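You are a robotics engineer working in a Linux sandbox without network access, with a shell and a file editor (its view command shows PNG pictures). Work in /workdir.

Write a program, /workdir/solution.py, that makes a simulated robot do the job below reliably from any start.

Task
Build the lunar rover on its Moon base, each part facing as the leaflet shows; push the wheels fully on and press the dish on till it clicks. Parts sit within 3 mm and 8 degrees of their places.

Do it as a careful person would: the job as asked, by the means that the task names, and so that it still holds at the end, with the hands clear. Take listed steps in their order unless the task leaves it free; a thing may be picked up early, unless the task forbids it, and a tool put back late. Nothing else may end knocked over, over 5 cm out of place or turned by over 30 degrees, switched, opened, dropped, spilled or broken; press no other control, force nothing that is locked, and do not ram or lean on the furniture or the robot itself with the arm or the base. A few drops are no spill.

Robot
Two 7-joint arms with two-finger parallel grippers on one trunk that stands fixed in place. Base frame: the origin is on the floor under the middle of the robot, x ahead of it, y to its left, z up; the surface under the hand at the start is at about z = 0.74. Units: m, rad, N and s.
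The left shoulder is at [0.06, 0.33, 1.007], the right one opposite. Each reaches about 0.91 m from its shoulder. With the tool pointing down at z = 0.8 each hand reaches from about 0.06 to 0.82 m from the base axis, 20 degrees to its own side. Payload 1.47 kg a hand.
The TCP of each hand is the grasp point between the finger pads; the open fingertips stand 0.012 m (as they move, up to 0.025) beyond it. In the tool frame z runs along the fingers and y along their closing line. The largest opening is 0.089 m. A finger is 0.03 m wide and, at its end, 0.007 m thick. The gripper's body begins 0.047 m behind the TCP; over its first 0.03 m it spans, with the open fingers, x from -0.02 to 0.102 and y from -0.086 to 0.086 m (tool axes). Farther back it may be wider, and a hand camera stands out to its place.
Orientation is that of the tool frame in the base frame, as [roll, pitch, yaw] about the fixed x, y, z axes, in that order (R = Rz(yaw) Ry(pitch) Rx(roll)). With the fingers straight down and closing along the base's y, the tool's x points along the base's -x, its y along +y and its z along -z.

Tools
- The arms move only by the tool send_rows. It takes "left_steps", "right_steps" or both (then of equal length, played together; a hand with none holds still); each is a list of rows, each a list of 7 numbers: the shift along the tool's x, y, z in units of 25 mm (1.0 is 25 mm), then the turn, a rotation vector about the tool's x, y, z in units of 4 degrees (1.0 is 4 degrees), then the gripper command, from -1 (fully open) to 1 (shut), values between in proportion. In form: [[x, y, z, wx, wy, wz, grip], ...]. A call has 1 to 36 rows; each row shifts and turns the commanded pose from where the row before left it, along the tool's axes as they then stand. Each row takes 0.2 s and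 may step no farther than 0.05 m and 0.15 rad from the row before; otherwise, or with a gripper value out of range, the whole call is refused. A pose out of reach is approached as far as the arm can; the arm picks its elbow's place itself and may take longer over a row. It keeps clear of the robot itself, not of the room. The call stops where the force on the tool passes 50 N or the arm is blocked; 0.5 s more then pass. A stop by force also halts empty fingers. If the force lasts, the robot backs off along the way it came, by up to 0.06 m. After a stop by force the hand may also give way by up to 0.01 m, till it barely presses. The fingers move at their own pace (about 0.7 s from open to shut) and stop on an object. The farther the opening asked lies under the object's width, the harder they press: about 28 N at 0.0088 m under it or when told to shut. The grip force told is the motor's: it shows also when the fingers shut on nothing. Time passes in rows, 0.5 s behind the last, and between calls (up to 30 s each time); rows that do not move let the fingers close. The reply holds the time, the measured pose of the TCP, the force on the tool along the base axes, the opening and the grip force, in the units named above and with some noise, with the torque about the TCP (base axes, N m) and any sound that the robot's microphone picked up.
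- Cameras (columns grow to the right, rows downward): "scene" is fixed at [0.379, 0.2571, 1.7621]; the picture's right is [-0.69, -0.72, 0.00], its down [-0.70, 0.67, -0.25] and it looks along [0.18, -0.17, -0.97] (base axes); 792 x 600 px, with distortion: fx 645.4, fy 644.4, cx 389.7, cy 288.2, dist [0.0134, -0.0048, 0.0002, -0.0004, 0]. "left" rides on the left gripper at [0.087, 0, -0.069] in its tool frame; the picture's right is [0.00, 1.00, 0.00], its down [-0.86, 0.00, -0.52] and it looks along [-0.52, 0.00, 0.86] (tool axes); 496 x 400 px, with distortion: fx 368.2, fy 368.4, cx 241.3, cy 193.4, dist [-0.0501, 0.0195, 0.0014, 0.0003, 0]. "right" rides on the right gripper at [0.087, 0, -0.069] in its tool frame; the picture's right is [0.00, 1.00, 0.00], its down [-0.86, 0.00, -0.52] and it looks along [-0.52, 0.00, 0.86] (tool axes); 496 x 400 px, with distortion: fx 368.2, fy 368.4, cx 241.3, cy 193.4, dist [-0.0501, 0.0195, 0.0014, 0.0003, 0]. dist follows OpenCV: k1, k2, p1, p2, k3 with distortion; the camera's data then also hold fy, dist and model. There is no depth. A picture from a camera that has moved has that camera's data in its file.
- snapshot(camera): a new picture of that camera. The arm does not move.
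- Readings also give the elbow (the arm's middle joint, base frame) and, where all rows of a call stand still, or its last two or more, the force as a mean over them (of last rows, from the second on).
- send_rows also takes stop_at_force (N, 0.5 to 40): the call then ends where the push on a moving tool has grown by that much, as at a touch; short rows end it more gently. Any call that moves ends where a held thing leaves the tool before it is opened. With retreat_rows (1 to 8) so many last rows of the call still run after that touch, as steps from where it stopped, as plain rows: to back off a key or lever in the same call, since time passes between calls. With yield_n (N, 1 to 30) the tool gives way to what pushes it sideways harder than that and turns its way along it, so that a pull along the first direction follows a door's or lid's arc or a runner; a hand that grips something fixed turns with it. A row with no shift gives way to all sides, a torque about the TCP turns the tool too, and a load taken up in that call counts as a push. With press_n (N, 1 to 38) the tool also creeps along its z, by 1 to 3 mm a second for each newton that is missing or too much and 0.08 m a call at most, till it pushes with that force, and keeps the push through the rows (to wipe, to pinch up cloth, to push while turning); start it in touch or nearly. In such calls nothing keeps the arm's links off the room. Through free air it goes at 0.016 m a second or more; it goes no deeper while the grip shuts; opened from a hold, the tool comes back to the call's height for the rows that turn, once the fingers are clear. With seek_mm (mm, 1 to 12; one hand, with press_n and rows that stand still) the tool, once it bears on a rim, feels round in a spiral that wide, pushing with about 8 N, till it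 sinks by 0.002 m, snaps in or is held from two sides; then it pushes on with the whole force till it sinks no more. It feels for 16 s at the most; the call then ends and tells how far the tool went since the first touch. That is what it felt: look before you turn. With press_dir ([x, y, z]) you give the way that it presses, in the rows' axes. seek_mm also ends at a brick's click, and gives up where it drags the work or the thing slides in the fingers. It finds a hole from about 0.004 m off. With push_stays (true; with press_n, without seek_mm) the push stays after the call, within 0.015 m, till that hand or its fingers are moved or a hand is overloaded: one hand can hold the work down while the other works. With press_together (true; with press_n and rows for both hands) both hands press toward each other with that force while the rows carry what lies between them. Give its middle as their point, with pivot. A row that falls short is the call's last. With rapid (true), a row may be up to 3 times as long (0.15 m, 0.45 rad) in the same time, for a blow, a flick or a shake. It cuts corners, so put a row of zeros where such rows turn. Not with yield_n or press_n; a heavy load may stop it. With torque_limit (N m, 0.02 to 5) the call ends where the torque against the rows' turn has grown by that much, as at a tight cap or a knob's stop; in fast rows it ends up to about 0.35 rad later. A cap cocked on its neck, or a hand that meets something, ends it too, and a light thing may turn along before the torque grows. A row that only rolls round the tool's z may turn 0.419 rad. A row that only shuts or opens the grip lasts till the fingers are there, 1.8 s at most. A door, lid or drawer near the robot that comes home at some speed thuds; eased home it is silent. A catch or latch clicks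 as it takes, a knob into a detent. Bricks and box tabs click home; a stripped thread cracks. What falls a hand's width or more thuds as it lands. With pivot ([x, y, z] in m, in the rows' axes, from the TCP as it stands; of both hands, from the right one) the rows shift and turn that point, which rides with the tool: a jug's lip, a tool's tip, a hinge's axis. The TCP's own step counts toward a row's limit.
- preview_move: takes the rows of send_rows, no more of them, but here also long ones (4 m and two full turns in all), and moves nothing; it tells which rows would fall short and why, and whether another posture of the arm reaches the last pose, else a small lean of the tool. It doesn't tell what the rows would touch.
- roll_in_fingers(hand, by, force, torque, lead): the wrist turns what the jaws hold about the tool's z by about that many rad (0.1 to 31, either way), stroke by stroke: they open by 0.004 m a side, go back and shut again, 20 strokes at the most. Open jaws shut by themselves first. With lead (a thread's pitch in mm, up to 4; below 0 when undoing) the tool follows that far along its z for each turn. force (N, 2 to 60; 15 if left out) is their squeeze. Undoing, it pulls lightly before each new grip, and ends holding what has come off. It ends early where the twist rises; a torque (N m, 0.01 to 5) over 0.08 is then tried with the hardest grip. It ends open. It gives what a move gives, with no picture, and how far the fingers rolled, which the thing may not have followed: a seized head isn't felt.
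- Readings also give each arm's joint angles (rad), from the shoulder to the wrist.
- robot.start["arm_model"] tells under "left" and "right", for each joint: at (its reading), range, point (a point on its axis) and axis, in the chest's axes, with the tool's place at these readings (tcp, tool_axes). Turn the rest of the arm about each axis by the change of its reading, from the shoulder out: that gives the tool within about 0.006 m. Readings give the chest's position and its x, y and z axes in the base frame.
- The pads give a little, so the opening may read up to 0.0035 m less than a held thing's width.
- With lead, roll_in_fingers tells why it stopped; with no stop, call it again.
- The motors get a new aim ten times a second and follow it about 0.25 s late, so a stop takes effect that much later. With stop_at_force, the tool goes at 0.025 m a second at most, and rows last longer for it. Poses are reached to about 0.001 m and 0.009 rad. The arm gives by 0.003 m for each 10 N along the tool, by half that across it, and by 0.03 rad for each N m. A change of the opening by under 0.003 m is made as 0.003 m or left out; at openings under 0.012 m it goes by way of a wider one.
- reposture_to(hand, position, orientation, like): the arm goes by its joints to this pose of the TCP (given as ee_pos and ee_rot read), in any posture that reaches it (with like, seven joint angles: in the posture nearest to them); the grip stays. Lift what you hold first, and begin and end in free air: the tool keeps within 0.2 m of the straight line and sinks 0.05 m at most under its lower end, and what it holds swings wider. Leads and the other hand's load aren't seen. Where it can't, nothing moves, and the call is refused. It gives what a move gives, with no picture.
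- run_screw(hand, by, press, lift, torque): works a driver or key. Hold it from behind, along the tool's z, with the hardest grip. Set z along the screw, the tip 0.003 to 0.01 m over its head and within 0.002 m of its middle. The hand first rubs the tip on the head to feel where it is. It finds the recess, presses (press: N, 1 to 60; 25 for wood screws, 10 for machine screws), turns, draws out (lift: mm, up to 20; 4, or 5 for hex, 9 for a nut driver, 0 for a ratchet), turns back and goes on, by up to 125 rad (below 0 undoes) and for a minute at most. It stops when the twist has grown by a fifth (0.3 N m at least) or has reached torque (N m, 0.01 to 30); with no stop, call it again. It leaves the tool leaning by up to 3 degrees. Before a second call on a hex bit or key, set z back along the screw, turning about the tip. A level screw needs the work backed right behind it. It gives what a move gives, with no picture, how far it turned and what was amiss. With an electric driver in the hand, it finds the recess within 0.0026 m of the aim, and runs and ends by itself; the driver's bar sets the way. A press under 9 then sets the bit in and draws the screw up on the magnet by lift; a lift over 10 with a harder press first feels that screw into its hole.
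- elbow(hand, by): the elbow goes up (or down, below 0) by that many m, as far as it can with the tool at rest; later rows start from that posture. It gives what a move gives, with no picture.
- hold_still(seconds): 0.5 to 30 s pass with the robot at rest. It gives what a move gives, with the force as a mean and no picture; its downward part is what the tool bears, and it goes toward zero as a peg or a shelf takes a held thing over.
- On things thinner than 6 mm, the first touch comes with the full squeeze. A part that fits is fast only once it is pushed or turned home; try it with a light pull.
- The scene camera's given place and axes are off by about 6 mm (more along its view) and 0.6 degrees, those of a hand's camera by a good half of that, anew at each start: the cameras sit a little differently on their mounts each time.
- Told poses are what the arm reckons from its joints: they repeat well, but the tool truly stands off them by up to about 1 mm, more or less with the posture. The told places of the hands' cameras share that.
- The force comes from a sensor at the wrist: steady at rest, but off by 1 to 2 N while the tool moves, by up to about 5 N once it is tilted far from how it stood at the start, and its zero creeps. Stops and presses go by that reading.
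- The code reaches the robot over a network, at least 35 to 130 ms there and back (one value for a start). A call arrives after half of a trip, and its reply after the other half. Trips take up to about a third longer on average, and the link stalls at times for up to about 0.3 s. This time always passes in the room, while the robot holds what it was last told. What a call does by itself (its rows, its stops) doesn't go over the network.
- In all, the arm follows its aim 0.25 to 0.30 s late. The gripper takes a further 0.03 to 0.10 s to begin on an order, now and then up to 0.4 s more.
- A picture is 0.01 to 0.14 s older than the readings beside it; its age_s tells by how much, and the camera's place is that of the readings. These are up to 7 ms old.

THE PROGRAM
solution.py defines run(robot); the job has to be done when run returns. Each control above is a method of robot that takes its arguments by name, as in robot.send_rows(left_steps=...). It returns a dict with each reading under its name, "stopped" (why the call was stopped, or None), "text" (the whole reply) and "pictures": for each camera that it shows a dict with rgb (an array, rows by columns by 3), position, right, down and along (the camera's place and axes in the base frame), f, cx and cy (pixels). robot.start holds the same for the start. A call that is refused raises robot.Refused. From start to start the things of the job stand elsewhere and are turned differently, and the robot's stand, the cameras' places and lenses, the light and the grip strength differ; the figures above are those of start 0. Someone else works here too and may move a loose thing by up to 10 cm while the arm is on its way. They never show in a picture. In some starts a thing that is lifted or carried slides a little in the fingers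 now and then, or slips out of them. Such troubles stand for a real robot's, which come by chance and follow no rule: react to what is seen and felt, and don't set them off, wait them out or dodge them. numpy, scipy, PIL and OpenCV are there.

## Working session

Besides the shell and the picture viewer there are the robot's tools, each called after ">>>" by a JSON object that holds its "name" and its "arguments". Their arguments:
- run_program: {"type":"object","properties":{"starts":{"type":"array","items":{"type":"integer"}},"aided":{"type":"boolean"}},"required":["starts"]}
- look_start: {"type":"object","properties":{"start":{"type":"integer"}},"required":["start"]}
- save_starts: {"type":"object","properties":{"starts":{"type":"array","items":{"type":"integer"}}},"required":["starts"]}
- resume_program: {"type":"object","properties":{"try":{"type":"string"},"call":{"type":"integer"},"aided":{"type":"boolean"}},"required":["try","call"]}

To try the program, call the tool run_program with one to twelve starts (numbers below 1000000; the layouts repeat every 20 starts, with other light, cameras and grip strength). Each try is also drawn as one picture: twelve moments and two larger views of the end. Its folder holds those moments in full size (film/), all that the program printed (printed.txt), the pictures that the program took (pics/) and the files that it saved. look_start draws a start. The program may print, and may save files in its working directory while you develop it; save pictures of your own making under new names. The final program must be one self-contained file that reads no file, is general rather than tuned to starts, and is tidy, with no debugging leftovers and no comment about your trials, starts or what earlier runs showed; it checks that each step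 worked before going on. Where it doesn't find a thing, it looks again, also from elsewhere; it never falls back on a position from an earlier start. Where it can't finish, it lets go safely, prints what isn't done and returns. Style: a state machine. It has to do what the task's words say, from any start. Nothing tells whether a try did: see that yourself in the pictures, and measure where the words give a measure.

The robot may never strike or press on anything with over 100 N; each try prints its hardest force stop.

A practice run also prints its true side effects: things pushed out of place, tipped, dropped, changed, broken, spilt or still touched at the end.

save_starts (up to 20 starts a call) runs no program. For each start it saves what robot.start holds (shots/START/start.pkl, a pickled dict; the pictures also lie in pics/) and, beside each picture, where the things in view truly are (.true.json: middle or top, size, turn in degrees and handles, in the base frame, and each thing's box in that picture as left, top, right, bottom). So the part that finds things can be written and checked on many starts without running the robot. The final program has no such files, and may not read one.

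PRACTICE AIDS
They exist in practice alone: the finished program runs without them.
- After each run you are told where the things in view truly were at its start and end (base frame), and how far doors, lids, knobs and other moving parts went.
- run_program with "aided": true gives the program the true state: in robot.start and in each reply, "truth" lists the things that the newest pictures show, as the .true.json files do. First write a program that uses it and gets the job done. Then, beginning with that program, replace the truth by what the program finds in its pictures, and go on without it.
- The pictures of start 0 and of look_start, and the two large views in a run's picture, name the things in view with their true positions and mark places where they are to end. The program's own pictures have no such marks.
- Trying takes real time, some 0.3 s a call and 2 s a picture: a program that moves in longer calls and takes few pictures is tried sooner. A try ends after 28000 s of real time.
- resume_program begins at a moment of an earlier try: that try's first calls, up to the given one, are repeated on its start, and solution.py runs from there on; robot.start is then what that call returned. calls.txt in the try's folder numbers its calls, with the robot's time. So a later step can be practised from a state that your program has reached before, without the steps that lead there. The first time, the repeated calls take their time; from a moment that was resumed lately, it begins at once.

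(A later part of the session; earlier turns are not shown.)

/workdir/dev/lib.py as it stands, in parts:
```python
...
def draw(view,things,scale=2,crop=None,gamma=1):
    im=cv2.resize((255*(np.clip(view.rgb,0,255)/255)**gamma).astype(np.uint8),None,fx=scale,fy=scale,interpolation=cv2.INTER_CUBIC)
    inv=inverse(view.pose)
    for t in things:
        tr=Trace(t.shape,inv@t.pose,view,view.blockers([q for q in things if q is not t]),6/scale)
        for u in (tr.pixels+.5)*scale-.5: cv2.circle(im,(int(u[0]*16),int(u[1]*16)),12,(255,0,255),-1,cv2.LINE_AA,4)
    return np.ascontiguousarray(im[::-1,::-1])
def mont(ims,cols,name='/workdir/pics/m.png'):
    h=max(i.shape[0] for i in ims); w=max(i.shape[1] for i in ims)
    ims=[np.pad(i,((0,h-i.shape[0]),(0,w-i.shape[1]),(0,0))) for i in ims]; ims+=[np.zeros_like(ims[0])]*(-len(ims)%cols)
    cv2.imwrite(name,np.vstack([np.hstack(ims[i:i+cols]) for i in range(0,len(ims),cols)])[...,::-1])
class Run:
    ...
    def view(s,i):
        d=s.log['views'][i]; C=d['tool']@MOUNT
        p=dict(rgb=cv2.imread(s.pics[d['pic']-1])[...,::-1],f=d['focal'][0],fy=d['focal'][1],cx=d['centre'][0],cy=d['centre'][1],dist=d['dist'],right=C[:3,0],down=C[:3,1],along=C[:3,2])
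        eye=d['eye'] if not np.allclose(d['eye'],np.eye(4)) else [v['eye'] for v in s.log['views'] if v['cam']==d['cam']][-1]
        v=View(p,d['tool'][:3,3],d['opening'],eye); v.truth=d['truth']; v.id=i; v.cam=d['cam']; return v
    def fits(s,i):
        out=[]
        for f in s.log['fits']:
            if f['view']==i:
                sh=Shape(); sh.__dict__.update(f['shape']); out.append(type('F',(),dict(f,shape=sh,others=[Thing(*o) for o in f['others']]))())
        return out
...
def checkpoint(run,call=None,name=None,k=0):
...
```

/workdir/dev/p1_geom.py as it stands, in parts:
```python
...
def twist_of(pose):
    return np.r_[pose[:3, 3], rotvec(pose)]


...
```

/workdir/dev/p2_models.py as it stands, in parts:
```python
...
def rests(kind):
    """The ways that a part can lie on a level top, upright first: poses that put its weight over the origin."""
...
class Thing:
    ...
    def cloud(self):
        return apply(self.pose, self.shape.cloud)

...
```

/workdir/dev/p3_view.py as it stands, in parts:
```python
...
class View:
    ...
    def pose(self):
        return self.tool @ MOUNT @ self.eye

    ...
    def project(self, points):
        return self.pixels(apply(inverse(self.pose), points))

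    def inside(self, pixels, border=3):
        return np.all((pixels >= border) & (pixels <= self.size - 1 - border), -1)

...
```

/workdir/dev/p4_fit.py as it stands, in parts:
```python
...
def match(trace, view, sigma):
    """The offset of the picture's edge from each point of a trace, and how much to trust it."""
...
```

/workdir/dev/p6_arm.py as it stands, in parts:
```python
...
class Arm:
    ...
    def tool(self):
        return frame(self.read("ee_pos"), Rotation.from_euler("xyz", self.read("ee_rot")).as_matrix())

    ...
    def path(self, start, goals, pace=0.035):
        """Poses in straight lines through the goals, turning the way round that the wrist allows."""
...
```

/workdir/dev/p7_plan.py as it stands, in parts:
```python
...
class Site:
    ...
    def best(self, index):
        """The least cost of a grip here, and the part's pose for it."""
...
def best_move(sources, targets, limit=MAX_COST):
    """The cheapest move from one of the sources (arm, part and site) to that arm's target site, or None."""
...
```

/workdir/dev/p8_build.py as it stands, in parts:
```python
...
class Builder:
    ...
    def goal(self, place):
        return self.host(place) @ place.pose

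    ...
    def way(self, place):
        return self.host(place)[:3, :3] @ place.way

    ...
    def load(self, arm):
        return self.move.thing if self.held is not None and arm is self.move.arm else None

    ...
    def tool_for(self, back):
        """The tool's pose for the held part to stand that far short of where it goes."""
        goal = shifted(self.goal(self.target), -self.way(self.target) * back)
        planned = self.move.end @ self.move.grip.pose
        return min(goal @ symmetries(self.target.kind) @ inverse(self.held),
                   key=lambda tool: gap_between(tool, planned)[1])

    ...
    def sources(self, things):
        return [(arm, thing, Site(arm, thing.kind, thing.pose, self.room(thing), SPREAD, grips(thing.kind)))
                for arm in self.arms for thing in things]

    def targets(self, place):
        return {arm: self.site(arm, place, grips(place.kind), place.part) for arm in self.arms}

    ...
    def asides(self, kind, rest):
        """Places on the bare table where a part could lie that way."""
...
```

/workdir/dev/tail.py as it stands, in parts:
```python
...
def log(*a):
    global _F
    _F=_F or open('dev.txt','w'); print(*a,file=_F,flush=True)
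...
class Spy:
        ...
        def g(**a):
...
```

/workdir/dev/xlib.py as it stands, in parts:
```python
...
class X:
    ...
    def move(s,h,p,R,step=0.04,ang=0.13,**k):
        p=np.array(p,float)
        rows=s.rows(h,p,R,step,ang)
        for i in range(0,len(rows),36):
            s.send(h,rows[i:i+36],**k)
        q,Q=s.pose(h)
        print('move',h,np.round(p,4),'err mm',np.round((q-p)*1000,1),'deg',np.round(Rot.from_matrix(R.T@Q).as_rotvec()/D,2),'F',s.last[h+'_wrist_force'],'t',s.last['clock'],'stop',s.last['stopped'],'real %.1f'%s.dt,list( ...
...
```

View /workdir/pics/m.png

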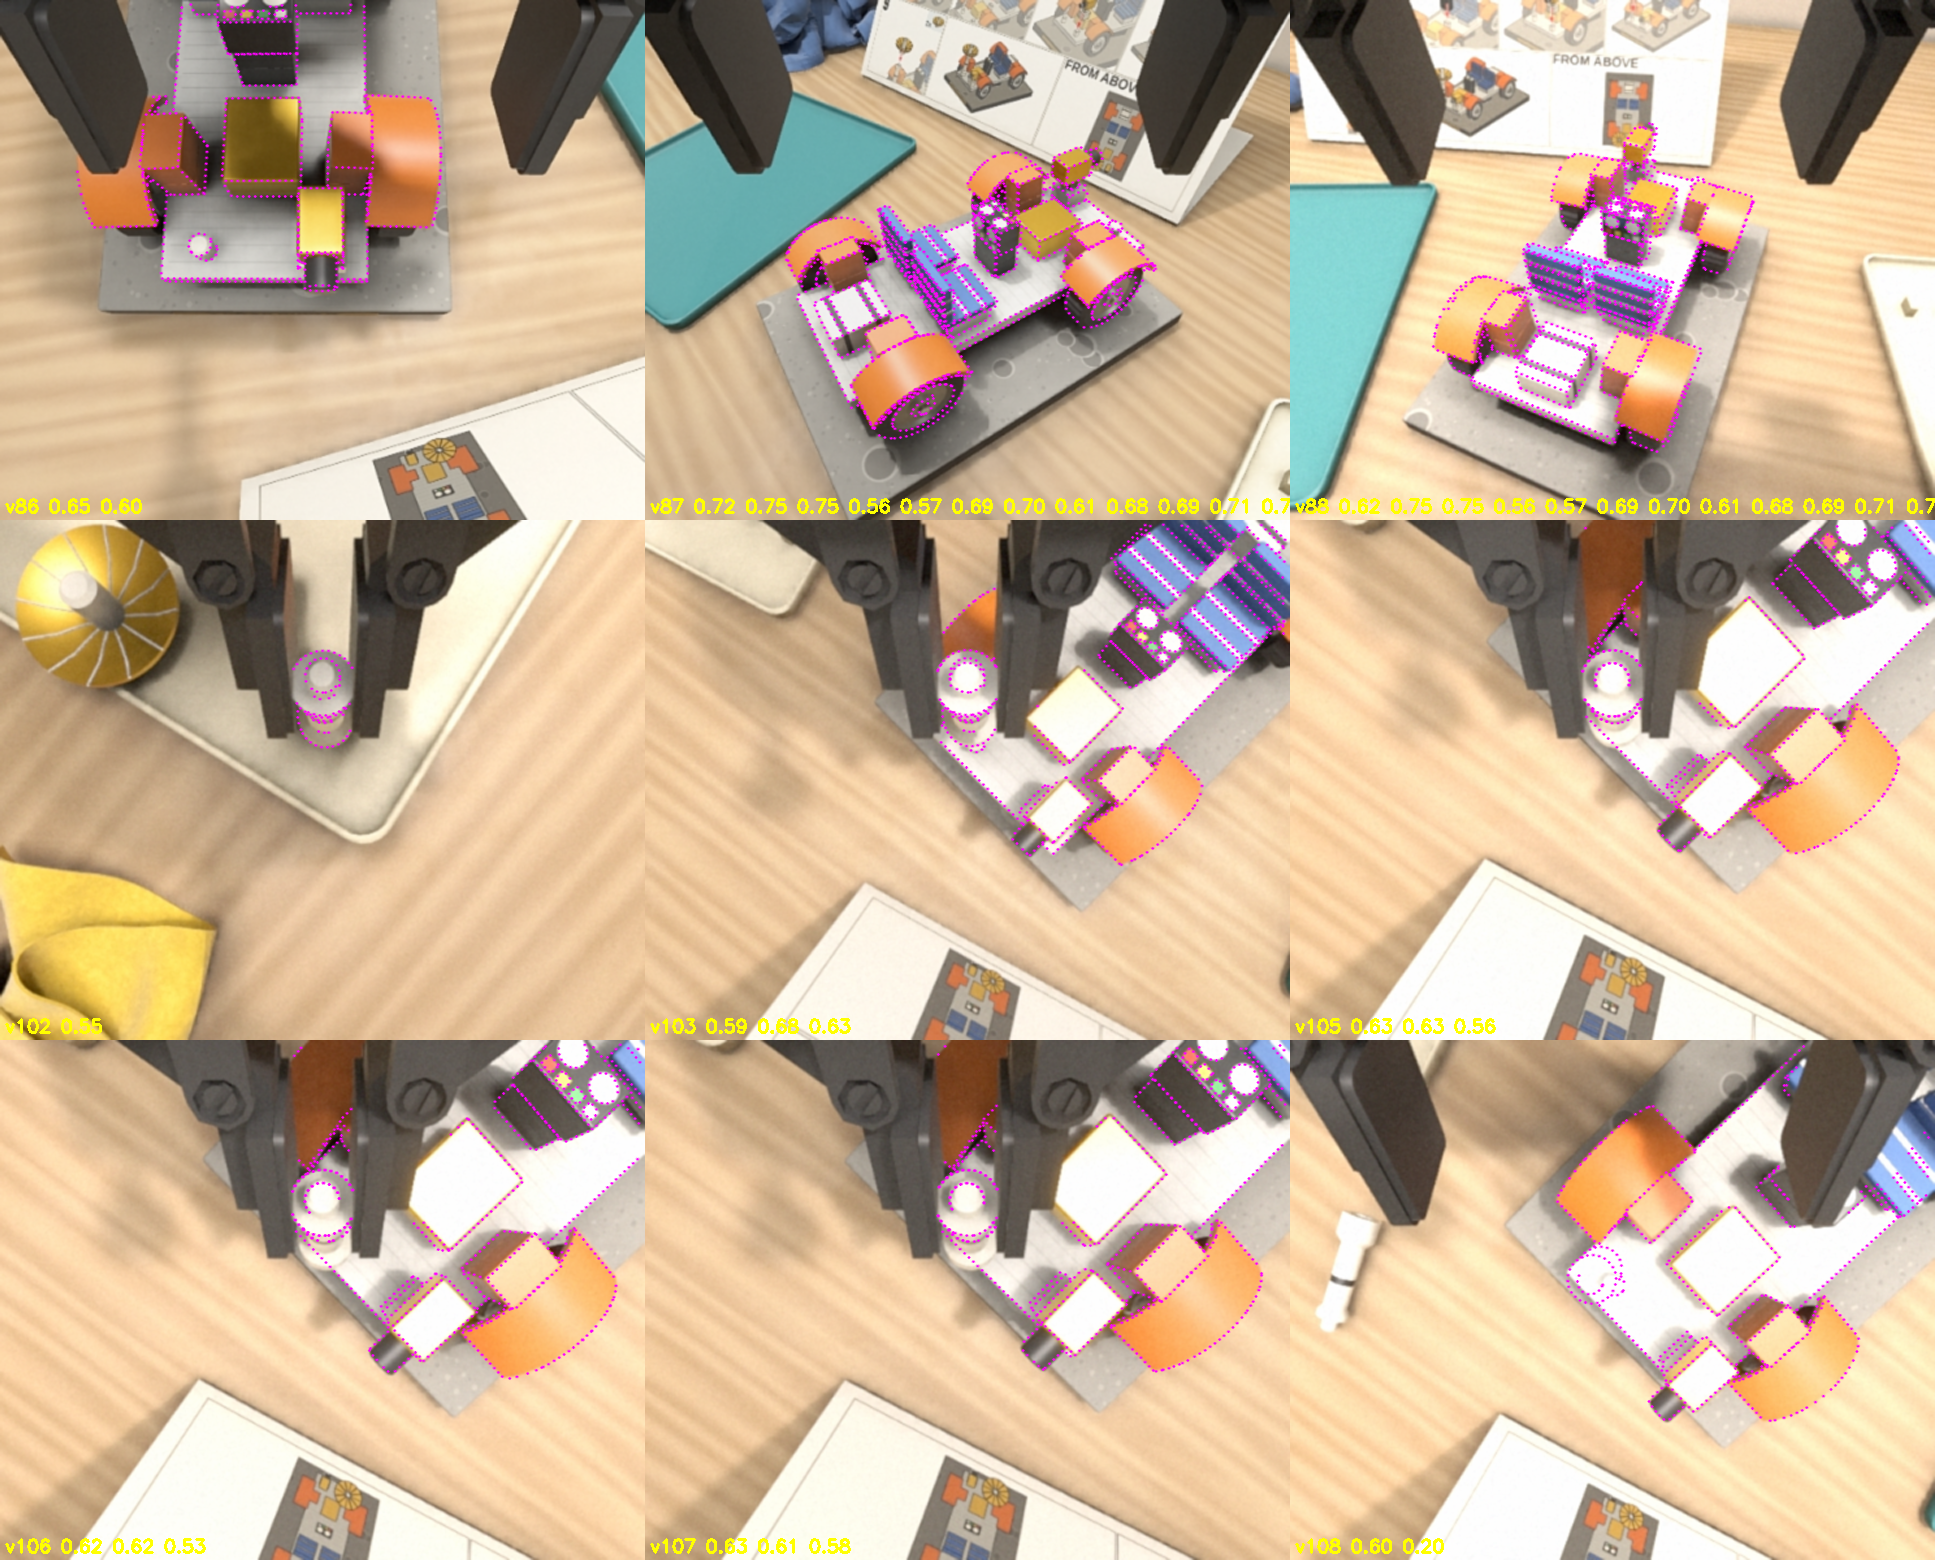

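```bash
cd /workdir; grep -n "heard" runs/020_*/dev.txt | grep -v snap | cut -c1-190; grep -B8 -A45 "way was cut" runs/020_start243/dev.txt | grep -v "find_rover.*sup 0\.[6-9]\|CHOOSE\|judge.*True\|inplace.*sup 0\.[6-9]" | uniq | cut -c1-175; echo; awk '/way was cut/{f=1} f' runs/020_start243/dev.txt | grep "base \[\|SETB\|APPR\|closer" | cut -c1-200
```

```text
runs/020_start245/dev.txt:558:   #999 t1494 l 3  [0.5056, 0.0034, 0.878] F [-0.1, -0.5, 0.3] o 0.0405  {'heard': 'crash, thud, thud, thud, thud'}
runs/020_start245/dev.txt:559:   #1000 t1494.6 repost l [0.5052, 0.0036, 0.878] err [0.1 0.8 0.4] [0.6  0.75 0.   1.19 0.07 1.63 2.12] like [0.6  0.75 0.   1.19 0.   1.63 2.13]  {'heard': 't
#390 t0 r754 APPROACH fender left [ 531. -103.  744.] cost 5.8 w40 lean 0/0 roll 44/190
   v54 closer fender score 0.78 moved [-0.1 -1.1 -0. ] [ 0.  -0.   0.1]
#406 t0 r768 GRASP fender 
   v55 grasp sup 0.73 moved [0.2 0.3 0. ] [-0.   0.  -0.1]
#411 t0 r775 CARRY fender 
   #414 t580.6 repost l [0.4734, 0.083, 0.8879] err [ 19.2 -36.6   3.1] [ 0.63  0.13 -0.09  2.12  0.01  0.89 -0.91] like [ 0.49  0.03  0.    2.25  0.    0.86 -0.59] stopped (l
!! SETBACK the way was cut short
#414 t581 r782 PUT_ASIDE fender 
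#414 t581 r782 INSPECT fender 
   v[56, 57] inplace wheel sup 0.52 shown 0.30 moved [ 0.4 -0.5  0.1] [ 0.  -0.6 -1. ]
#433 t0 r798 SURVEY fender 
   base [482.1 179.9 740. ] [ -0.   -0.  -95.3] fend(436,-116,758) fend(344,-26,766)! seat(471,365,767) seat(406,371,767) dish(446,-192,760) came(535,358,763) cons(346,380,765
#490 t0 r866 APPROACH fender left [ 436. -103.  744.] cost 5.8 w40 lean 0/0 roll 230/203
   v66 closer fender score 0.79 moved [-0.3 -0.8 -0. ] [0.  0.  0.5]
#502 t0 r890 GRASP fender 
   v67 grasp sup 0.75 moved [0.1 0.2 0.1] [ 0.   0.  -0.1]
#507 t0 r897 CARRY fender 
#511 t719 r903 ALIGN fender 
   v68 measure_held sup 0.83 moved [ 0.2  0.1 -0.3] [-0.2 -0.2 -0.3]
   v69 measure_held sup 0.82 moved [ 0.3  0.1 -0.4] [-0.2  0.  -0.4]
#518 t729 r917 INSERT fender 
   #519 t733 l 16 {'stop_at_force': 2.5} [0.4098, 0.1403, 0.8354] F [-0.1, 0.3, 0.4] o 0.0404 stopped in row 16 (left hand): force 
#519 t733 r923 RELEASE fender off [0.2 0.7 0.6] [0.2 0.2 0.2]
   v70 release sup 0.76 moved [-0.1  0.6  0.4] [ 0.1 -3.8  0.4]
!! SETBACK no way to bring it
#524 t0 r929 SURVEY fender 
   base [482.1 180.2 740. ] [ -0.   -0.  -95.4] fend(345,-29,766)! seat(406,371,767) seat(470,364,767) dish(446,-191,760) came(535,358,763) cons(346,380,765) mast(541,-193,777
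!! SETBACK no way to bring it
#574 t0 r999 SURVEY fender 
   base [482.1 180.3 740. ] [ -0.   -0.  -95.4] seat(471,364,767) seat(406,371,767) dish(446,-191,760) came(535,358,763) cons(346,380,765) mast(541,-193,777)

!! SETBACK the way was cut short
   base [482.1 179.9 740. ] [ -0.   -0.  -95.3] fend(436,-116,758) fend(344,-26,766)! seat(471,365,767) seat(406,371,767) dish(446,-192,760) came(535,358,763) cons(346,380,765) mast(541,-193,777)
#490 t0 r866 APPROACH fender left [ 436. -103.  744.] cost 5.8 w40 lean 0/0 roll 230/203
   v66 closer fender score 0.79 moved [-0.3 -0.8 -0. ] [0.  0.  0.5]
!! SETBACK no way to bring it
   base [482.1 180.2 740. ] [ -0.   -0.  -95.4] fend(345,-29,766)! seat(406,371,767) seat(470,364,767) dish(446,-191,760) came(535,358,763) cons(346,380,765) mast(541,-193,777)
!! SETBACK no way to bring it
   base [482.1 180.3 740. ] [ -0.   -0.  -95.4] seat(471,364,767) seat(406,371,767) dish(446,-191,760) came(535,358,763) cons(346,380,765) mast(541,-193,777)
!! SETBACK not found
   base [482.2 179.8 740. ] [ -0.   -0.  -95.4] fend(516,129,809)! seat(471,365,767) seat(406,371,767) dish(446,-191,760) came(535,357,763) cons(347,380,765) mast(541,-193,777)
#681 t0 r1163 APPROACH fender left [520. 142. 822.] cost 20.6 w22 lean 30/37 roll 294/208
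   v95 closer fender score 0.08 moved [ -0.  -11.1   8.3] [-8.9 -0.   0. ]
!! SETBACK not where it was
   base [482.1 180.3 740. ] [ -0.   -0.  -95.4] seat(406,371,767) seat(471,365,767) dish(446,-191,760) came(535,358,763) cons(346,380,765) mast(541,-193,777)
!! SETBACK not found
   base [482.  180.1 740. ] [ -0.   -0.  -95.3] fend(751,215,764)! seat(471,364,767) seat(406,371,767) dish(446,-191,760) came(535,358,763) cons(346,380,765) mast(541,-193,777)
!! SETBACK no way to bring it
   base [482.3 180.3 740. ] [ -0.   -0.  -95.4] seat(471,365,767) seat(406,371,767) dish(446,-191,760) came(535,358,763) cons(346,380,765) mast(541,-193,777)
!! SETBACK not found
   base [482.1 180.3 740. ] [ -0.   -0.  -95.4] seat(406,371,767) seat(471,364,767) dish(446,-191,760) came(535,358,763) cons(346,380,765) mast(541,-193,777)
!! SETBACK not found
   base [481.9 180.3 740. ] [ -0.   -0.  -95.3] seat(471,365,767) seat(406,371,767) dish(446,-191,760) came(535,358,763) cons(346,380,765) mast(541,-193,777)
!! SETBACK not found
   base [482.3 180.1 740. ] [ -0.   -0.  -95.4] seat(471,365,767) seat(406,371,767) dish(446,-191,760) came(535,358,763) cons(346,380,765) mast(541,-193,777)
!! SETBACK not found
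   base [482.1 180.4 740. ] [ -0.   -0.  -95.4] seat(406,372,767) seat(471,364,767) dish(446,-191,760) came(535,358,763) cons(346,380,765) mast(541,-193,777)
!! SETBACK not found
```

```bash
cd /workdir; grep -m1 -B12 -A48 "met something" runs/020_start250/dev.txt | uniq | cut -c1-150
```

```text
   judge wheel short 0.4 aside 0.5 turn 0.3 sup 0.74 True
#133 t0 r316 CHOOSE wheel 
#133 t0 r318 APPROACH wheel left [ 344. -240.  771.] cost 5.1 w53 lean 0/0 roll 333/321
   v20 closer wheel score 0.59 moved [-0.2 -2.3  0. ] [ 0.   0.  -0.1]
#139 t0 r326 GRASP wheel 
   v21 grasp sup 0.74 moved [-0.   0.3  0.2] [ 0.1 -0.  -0.1]
#145 t0 r337 CARRY wheel 
#150 t223 r346 ALIGN wheel 
   v22 measure_held sup 0.80 moved [ 0. -0. -0.] [-0.   0.3 -0.1]
   v22 measure_held sup 0.81 moved [ 0.1 -0.  -0.1] [-0.   0.2 -0.1]
   v22 find_rover sup 0.70 moved [0.5 1.3 0.3] [ 0.4 -0.1  0.1]
   #154 t230 l 19 {'stop_at_force': 3} [0.3618, 0.0788, 0.8232] F [-0.5, 1.4, 1.5] o 0.0528 stopped in row 12 (left hand): force 
!! SETBACK met something on the way down
#154 t230 r358 CARRY wheel 
#157 t234 r364 ALIGN wheel 
   v23 measure_held sup 0.81 moved [ 0.1 -0.  -0.1] [ 0.   0.3 -0.1]
   v23 measure_held sup 0.81 moved [ 0.1 -0.  -0.1] [-0.   0.2 -0.1]
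   v23 find_rover sup 0.69 moved [0.7 0.5 0.1] [ 0.2 -0.1 -0.3]
   v24 measure_held sup 0.74 moved [ 0.1 -0.  -0.1] [ 0.1  0.2 -0.1]
   v24 find_rover sup 0.73 moved [ 0.5  0.7 -0. ] [-0.  -0.  -0.2]
#164 t248 r389 INSERT wheel 
   #165 t249 l 26 {'stop_at_force': 2.5} [0.3639, 0.0795, 0.7936] F [-0.5, 1.1, -0.2] o 0.0528 stopped in row 5 (left hand): force 
   #166 t250 l 1  [0.3639, 0.0795, 0.7934] F [-1.3, 3.0, 0.4] o 0.0528  
   #167 t251 l 1  [0.3639, 0.0795, 0.7934] F [-1.1, 2.9, 0.3] o 0.0528  
   #168 t252 l 1  [0.3637, 0.0794, 0.7938] F [0.0, 4.5, 0.0] o 0.0528  
   #169 t252 l 1  [0.3638, 0.0795, 0.7934] F [-1.8, 4.8, 0.8] o 0.0528  
   #170 t253 l 1  [0.3638, 0.0795, 0.7934] F [-1.8, 4.6, 0.7] o 0.0528  
   #171 t254 l 1  [0.3637, 0.0793, 0.7938] F [-0.1, 4.6, 0.0] o 0.0528  
   #172 t255 l 1  [0.3638, 0.0793, 0.7941] F [-1.3, 4.1, 0.1] o 0.0528  
   #173 t256 l 1  [0.3638, 0.0793, 0.7941] F [-1.1, 4.0, 0.0] o 0.0528  
!! SETBACK didn't go on
#174 t256 r403 ALIGN wheel 
   v25 measure_held sup 0.75 moved [ 0.1 -0.  -0.1] [ 0.   0.2 -0.1]
   v25 measure_held sup 0.75 moved [ 0.1  0.  -0.1] [-0.1  0.2 -0.1]
   v25 find_rover sup 0.76 moved [ 1.3 -0.3  0. ] [ 0.   0.  -0.1]
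   #177 t261 l 2 {'stop_at_force': 3} [0.3639, 0.0794, 0.7937] F [-0.2, 1.1, 0.5] o 0.0528 stopped in row 2 (left hand): force 
!! SETBACK met something on the way down
#177 t261 r415 CARRY wheel 
#180 t264 r419 ALIGN wheel 
   v26 measure_held sup 0.80 moved [ 0.1 -0.  -0. ] [-0.   0.3 -0.1]
   v26 measure_held sup 0.81 moved [ 0.1 -0.  -0.1] [ 0.   0.2 -0.1]
   v26 find_rover sup 0.68 moved [-1.9 -0.1  0. ] [ 0.1 -0.2 -0.1]
   v27 measure_held sup 0.74 moved [ 0.1  0.  -0.1] [-0.1  0.2 -0.1]
   v27 measure_held sup 0.74 moved [ 0.2  0.  -0.1] [-0.1  0.2 -0.1]
   v27 find_rover sup 0.75 moved [ 0.3 -0.7 -0. ] [-0. -0. -0.]
#187 t278 r442 INSERT wheel 
   #188 t280 l 27 {'stop_at_force': 2.5} [0.3636, 0.0793, 0.7929] F [-1.2, 1.0, 0.4] o 0.0528 stopped in row 6 (left hand): force 
   #189 t281 l 1  [0.3633, 0.079, 0.7929] F [-1.6, 1.8, 1.1] o 0.0528  
   #190 t281 l 1  [0.3622, 0.0779, 0.7934] F [-1.1, 2.1, 1.4] o 0.0528  
   #191 t282 l 1  [0.3622, 0.0776, 0.7937] F [-1.6, 2.9, 1.7] o 0.0528  
   #192 t283 l 1  [0.3622, 0.0773, 0.7938] F [-2.6, 4.9, 2.6] o 0.0528  
   #193 t284 l 1  [0.3622, 0.0773, 0.7938] F [-2.6, 4.8, 2.8] o 0.0528  
   #194 t285 l 1  [0.3622, 0.0755, 0.7944] F [-1.0, 0.0, 0.4] o 0.0528  
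   #195 t285 l 1  [0.362, 0.0745, 0.7944] F [-0.1, -0.3, 0.3] o 0.0528  
   #196 t286 l 1  [0.3623, 0.0737, 0.7942] F [-0.4, -0.2, 0.0] o 0.0528  
   #197 t287 l 1  [0.3624, 0.0737, 0.7942] F [-0.3, -0.2, 0.1] o 0.0528  
   #198 t288 l 1  [0.3626, 0.0728, 0.7944] F [-0.6, -0.3, 0.1] o 0.0528  
   #199 t288 l 1  [0.363, 0.0709, 0.7942] F [-0.9, 0.1, 0.2] o 0.0528  
   #200 t289 l 1  [0.3627, 0.0686, 0.7942] F [-0.3, -0.1, 0.6] o 0.0528  
   #201 t290 l 1  [0.3636, 0.0666, 0.7942] F [-0.5, -0.2, 0.3] o 0.0528  
```

```bash
cd /workdir; grep "#414 t580" runs/020_start243/dev.txt | cut -c170-420; cd dev; python3 - <<'P'
from lib import *
r=Run('020_start250'); a=[draw(r.view(i),r.fits(i),1.5,gamma=.8) for i in (22,24,27)]
r=Run('020_start243'); 
for i in (58,61,62): a.append(draw(r.view(i),[],1.5,gamma=.8))
mont(a,3)
P
```

```text
ped (left hand): the held thing left the tool; the commanded pose is now the measured one 
```

View /workdir/pics/m.png

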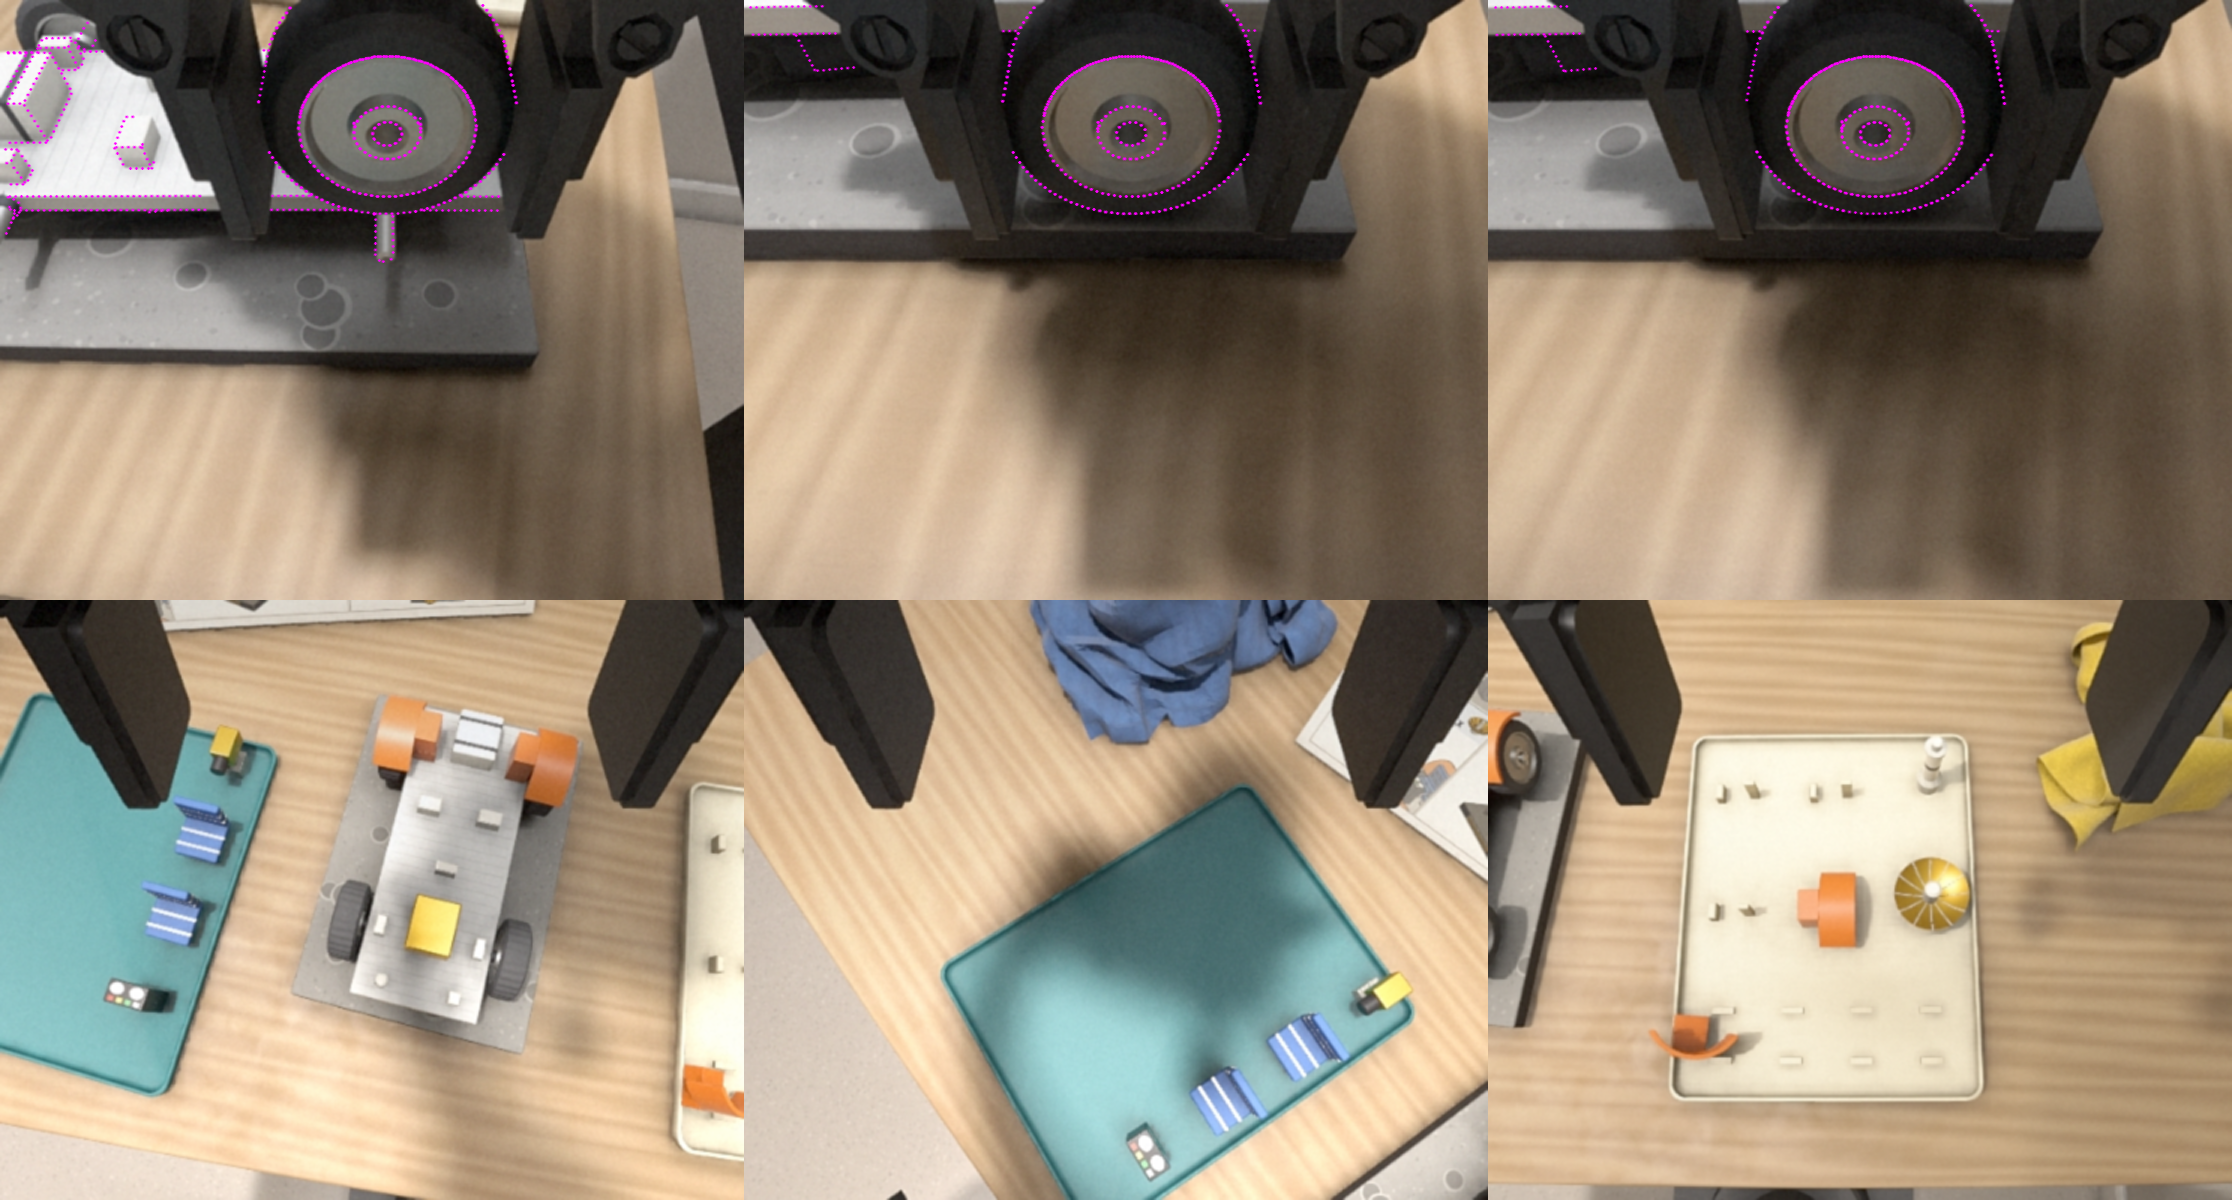

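```bash
cd /workdir/dev; cat > t_st.py <<'P'
from lib import *
import re
W=[]
for d in sorted(glob.glob('/workdir/runs/01[79]*')+glob.glob('/workdir/runs/02*')):
    if sys.argv[1:] and not any(a in d for a in sys.argv[1:]): continue
    if not os.path.exists(d+'/dev.txt'): continue
    out=[]; kind=''; prev=None; n=0
    for l in open(d+'/dev.txt'):
        m=re.match(r'#(\d+) t\d+ r\d+ (\w+) (\w+)',l)
        if m:
            kind=m[3]; n+=m[2]=='CARRY'; prev=None
        m=re.match(r'\s+v(\d+) measure_held sup ([\d.]+) moved \[(.*)\] \[(.*)\]',l)
        if m and m[1]!=prev:
            prev=m[1]; t=np.array(m[3].split(),float); r=np.array(m[4].split(),float)
            if (np.linalg.norm(t)>1.8 or np.linalg.norm(r)>2.5) and not(kind=='fender' and '019' in d): out.append('%s(%.0f,%.0f;%.0f)'%(kind[:4],t[0],t[2],r[1]))
        if 'left the tool' in l: out.append('SLIP '+kind)
        if 'not where it was' in l: out.append('moved '+kind)
    print(os.path.basename(d),n,' '.join(out))
    if os.path.exists(d+'/ck.pkl') and '017' not in d:
        r=Run(os.path.basename(d)); ck=pickle.load(open(d+'/ck.pkl','rb')); cs=sorted(ck)
        for c0,c in zip(cs,cs[1:]):
            if ck[c][0]=='release':
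                b=checkpoint(r,c); a=b.move.arm; off=twist_of(inverse(b.tool_for(0)@b.held)@a.tool@b.held); w=(b.goal(b.target)[:3,:3].T@b.way(b.target))
                o=(b.tool_for(0)@b.held)[:3,:3]@off[:3]; way=b.way(b.target)
                W.append((b.place.kind+('' if b.place.kind!='wheel' else ' in' if a.tool[:3,0]@way>0 else ' out'),np.linalg.norm(np.cross(o,way))*1e3,-o@way*1e3,c-c0,(b.move.grip.pose[:3,3]*1e3).round().astype(int).tolist()))
for k in sorted({w[0] for w in W}):
    A=np.array([w[1:4] for w in W if w[0]==k]); print(k,len(A),'aside',np.percentile(A[:,0],[50,90,100]).round(1),'short',np.percentile(A[:,1],[0,50,100]).round(1),'calls',np.percentile(A[:,2],[50,90,100]))
print(Counter(str(w[4]) for w in W if w[0]=='fender'))
P
python3 t_st.py
```

```text
017_start202 15 
017_start205 15 moved fender moved camera moved camera moved camera moved camera moved camera
017_start213 9 SLIP fender moved fender
017_start219 15 
019_start220 5 
019_start221 6 whee(-1,-2;-1) whee(-1,-5;-3)
019_start223 6 whee(-0,-6;-4) moved fender
019_start225 1 chas(-2,-0;36)
019_start227 5 whee(-0,-2;-1) whee(-0,-2;-2)
019_start229 21 
019_start230 11 
019_start232 7 whee(-1,-5;-4)
020_start240 15 moved chassis whee(-1,2;1) whee(-1,2;1) mast(-1,2;0) mast(-1,2;0) dish(1,-2;1)
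020_start243 9 moved chassis whee(-0,-2;-2) SLIP fender moved fender
020_start245 24 came(0,-1;3) moved wheel
020_start247 16 
020_start249 16 whee(-0,-3;-2)
020_start250 17 cons(-1,1;0)
020_start251 15 moved seat
camera 7 aside [0.6 1.4 2.5] short [-0.3  0.3  0.8] calls [ 2. 11. 11.]
chassis 12 aside [1.4 2.2 3. ] short [0.1 0.5 3. ] calls [12. 13. 14.]
console 7 aside [0.5 1.1 1.3] short [0.5 0.8 0.9] calls [ 2.  10.4 11. ]
dish 6 aside [0.4 0.9 1.1] short [0.4 1.3 1.5] calls [1. 1. 1.]
fender 34 aside [0.4 0.8 1. ] short [0.  0.6 1.1] calls [ 2. 11. 12.]
mast 7 aside [0.6 1.6 2.6] short [0.3 0.5 1.5] calls [1. 2. 2.]
seat 14 aside [0.6 0.9 1.2] short [0.5 0.9 1.4] calls [12. 12. 13.]
wheel in 44 aside [0.7 1.2 1.6] short [-2.  -0.9  0.7] calls [ 4.5 18.  22. ]
wheel out 5 aside [1.3 2.  2.2] short [-1.   0.6  1.3] calls [ 4.  20.4 22. ]
Counter({'[13, 0, 45]': 21, '[13, -4, 48]': 2, '[13, 7, 45]': 2, '[-8, 0, 45]': 1, '[13, -20, 44]': 1, '[13, -10, 44]': 1, '[13, 0, 48]': 1, '[13, 25, 43]': 1, '[13, -4, 46]': 1, '[13, 4, 46]': 1, '[13, -7, 45]': 1, '[13, 4, 48]': 1})
```

```bash
cd /workdir/dev; python3 - <<'P'
from lib import *
a=[]
for n,ids in (('019_start232',(16,17)),('019_start221',(23,24))):
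    r=Run(n); a+=[draw(r.view(i),r.fits(i)[:1],1.6,gamma=.6) for i in ids]; print([r.log['views'][i]['opening'] for i in ids])
mont(a,2)
P
```

```text
[0.0528, 0.0524]
[0.0528, 0.0528]
```

View /workdir/pics/m.png

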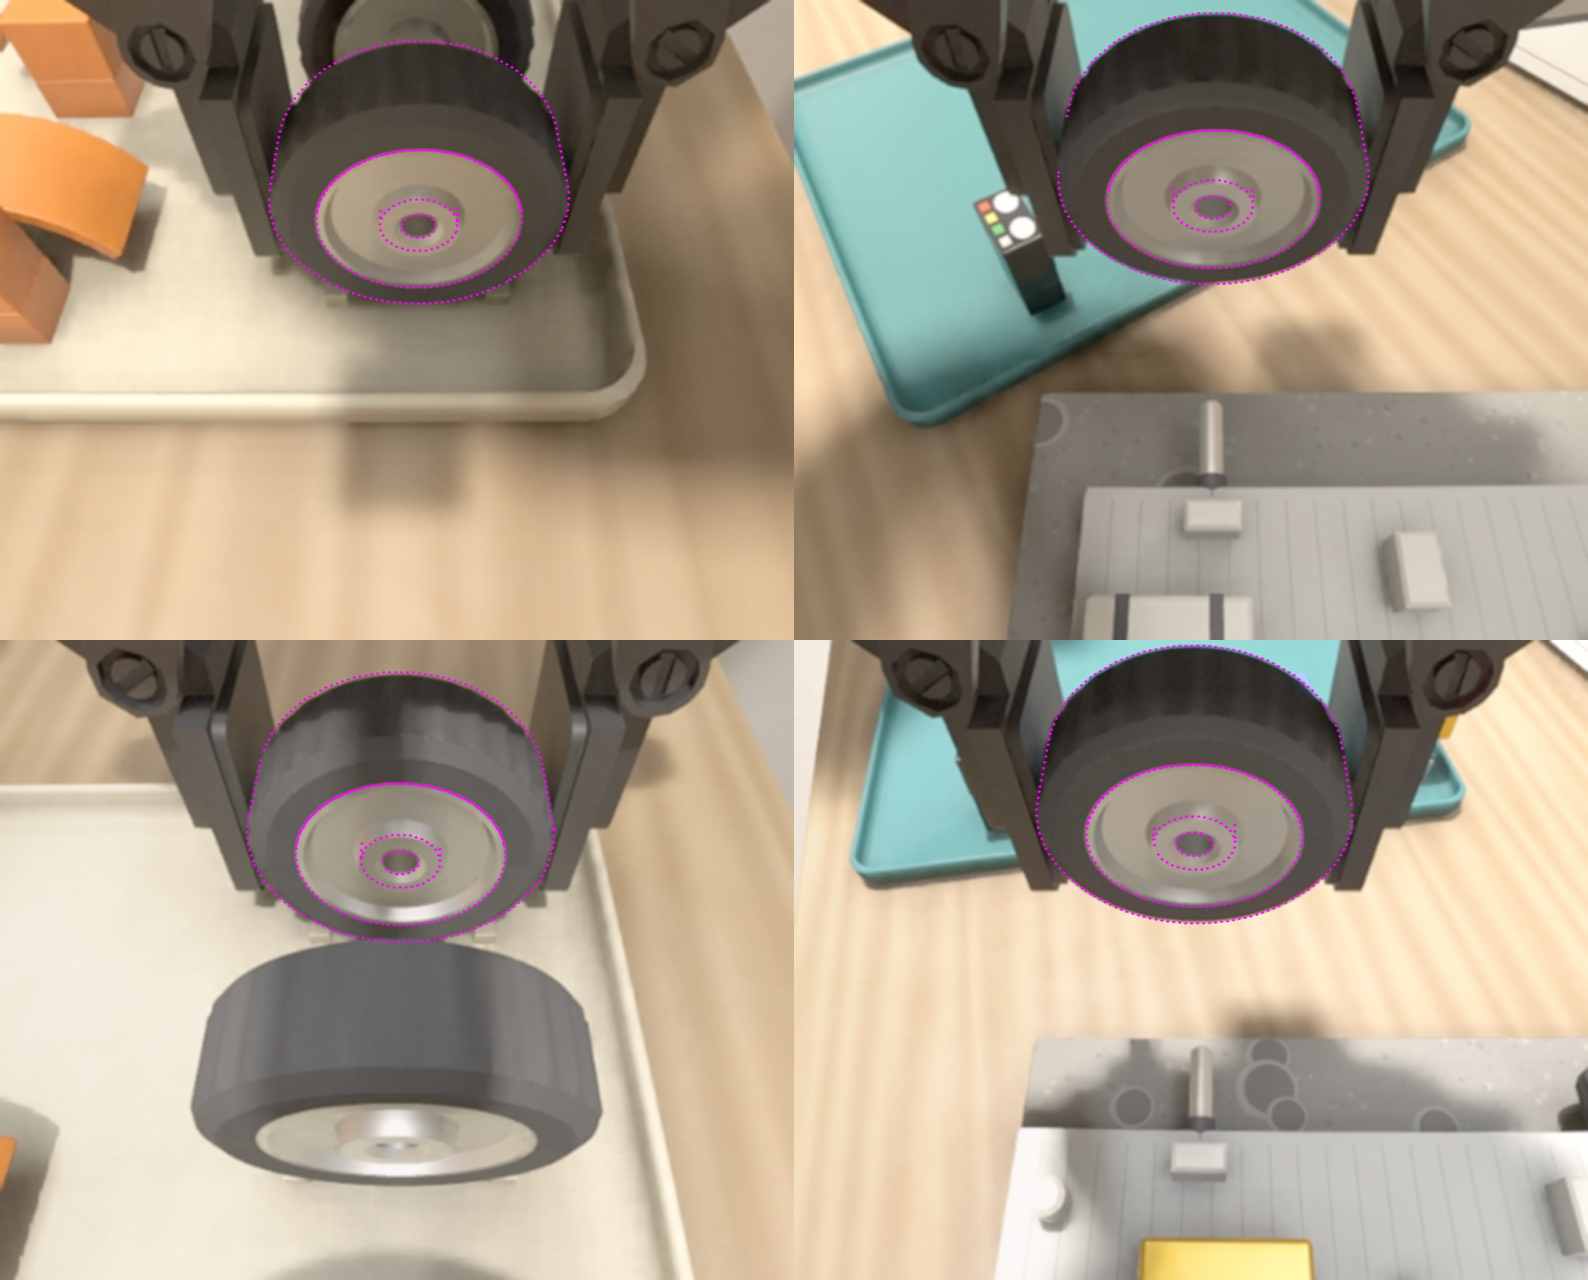

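```bash
cd /workdir/dev; cat > t_x.py <<'P'
from lib import *
r=Run('020_start243'); ck=pickle.load(open(r.dir+'/ck.pkl','rb')); c=[c for c in sorted(ck) if c>=519 and ck[c][0] in('choose','survey')]; print(c[:3])
b=checkpoint(r,c[0]); t=[t for t in b.loose if t.kind=='fender'][0]; print(t.pose.round(3),t.cloud[:,2].min())
for arm,th,s in b.sources([t]):
    ok=[(round(s.best(i)[0]+g.cost,1),round(g.width*1e3),(g.pose[:3,2]).round(1).tolist()) for i,g in enumerate(s.options) if s.bounds[i]<40 and s.best(i)[0]<40]; print(arm.name,len(ok),sorted(ok)[:4])
pl=[p for p in b.places if not p.done][0]; src=b.sources([t])
print([(rest[2,:3].round(2).tolist(),min([getattr(best_move(src,b.targets(a)),'cost',99) for a in b.asides('fender',rest)]+[100])) for rest in rests('fender')])
print([a.pose[:2,3].round(2).tolist() for a in b.asides('fender',rests('fender')[0])][::4])
V=[r.view(i) for i in range(58,66)]; ims=[]
for v in V:
    p=v.project(t.middle)
    if v.inside(p,20):
        im=draw(v,[t],4,gamma=.8); u=((v.size-p)*4).astype(int); ims.append(im[max(u[1]-200,0):u[1]+200,max(u[0]-200,0):u[0]+200])
mont(ims,len(ims))
P
python3 t_x.py
```

```text
[524, 574, 628]
[[-0.021  0.025 -0.999  0.359]
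 [-0.648  0.761  0.033 -0.018]
 [ 0.761  0.649  0.     0.757]
 [ 0.     0.     0.     1.   ]] 0.744
left 0 []
right 0 []
[([-0.39, 0.0, 0.92], 99), ([-0.0, 0.59, 0.81], 99), ([0.0, -0.59, 0.81], 99), ([0.76, 0.65, -0.0], 99), ([0.76, -0.65, -0.0], 99), ([1.0, -0.0, -0.0], 99), ([-1.0, 0.0, -0.0], 99), ([0.0, 0.0, -1.0], 99)]
[[0.32, 0.05], [0.4, 0.04], [0.48, 0.04], [0.56, 0.04], [0.32, -0.27], [0.63, 0.0]]
```

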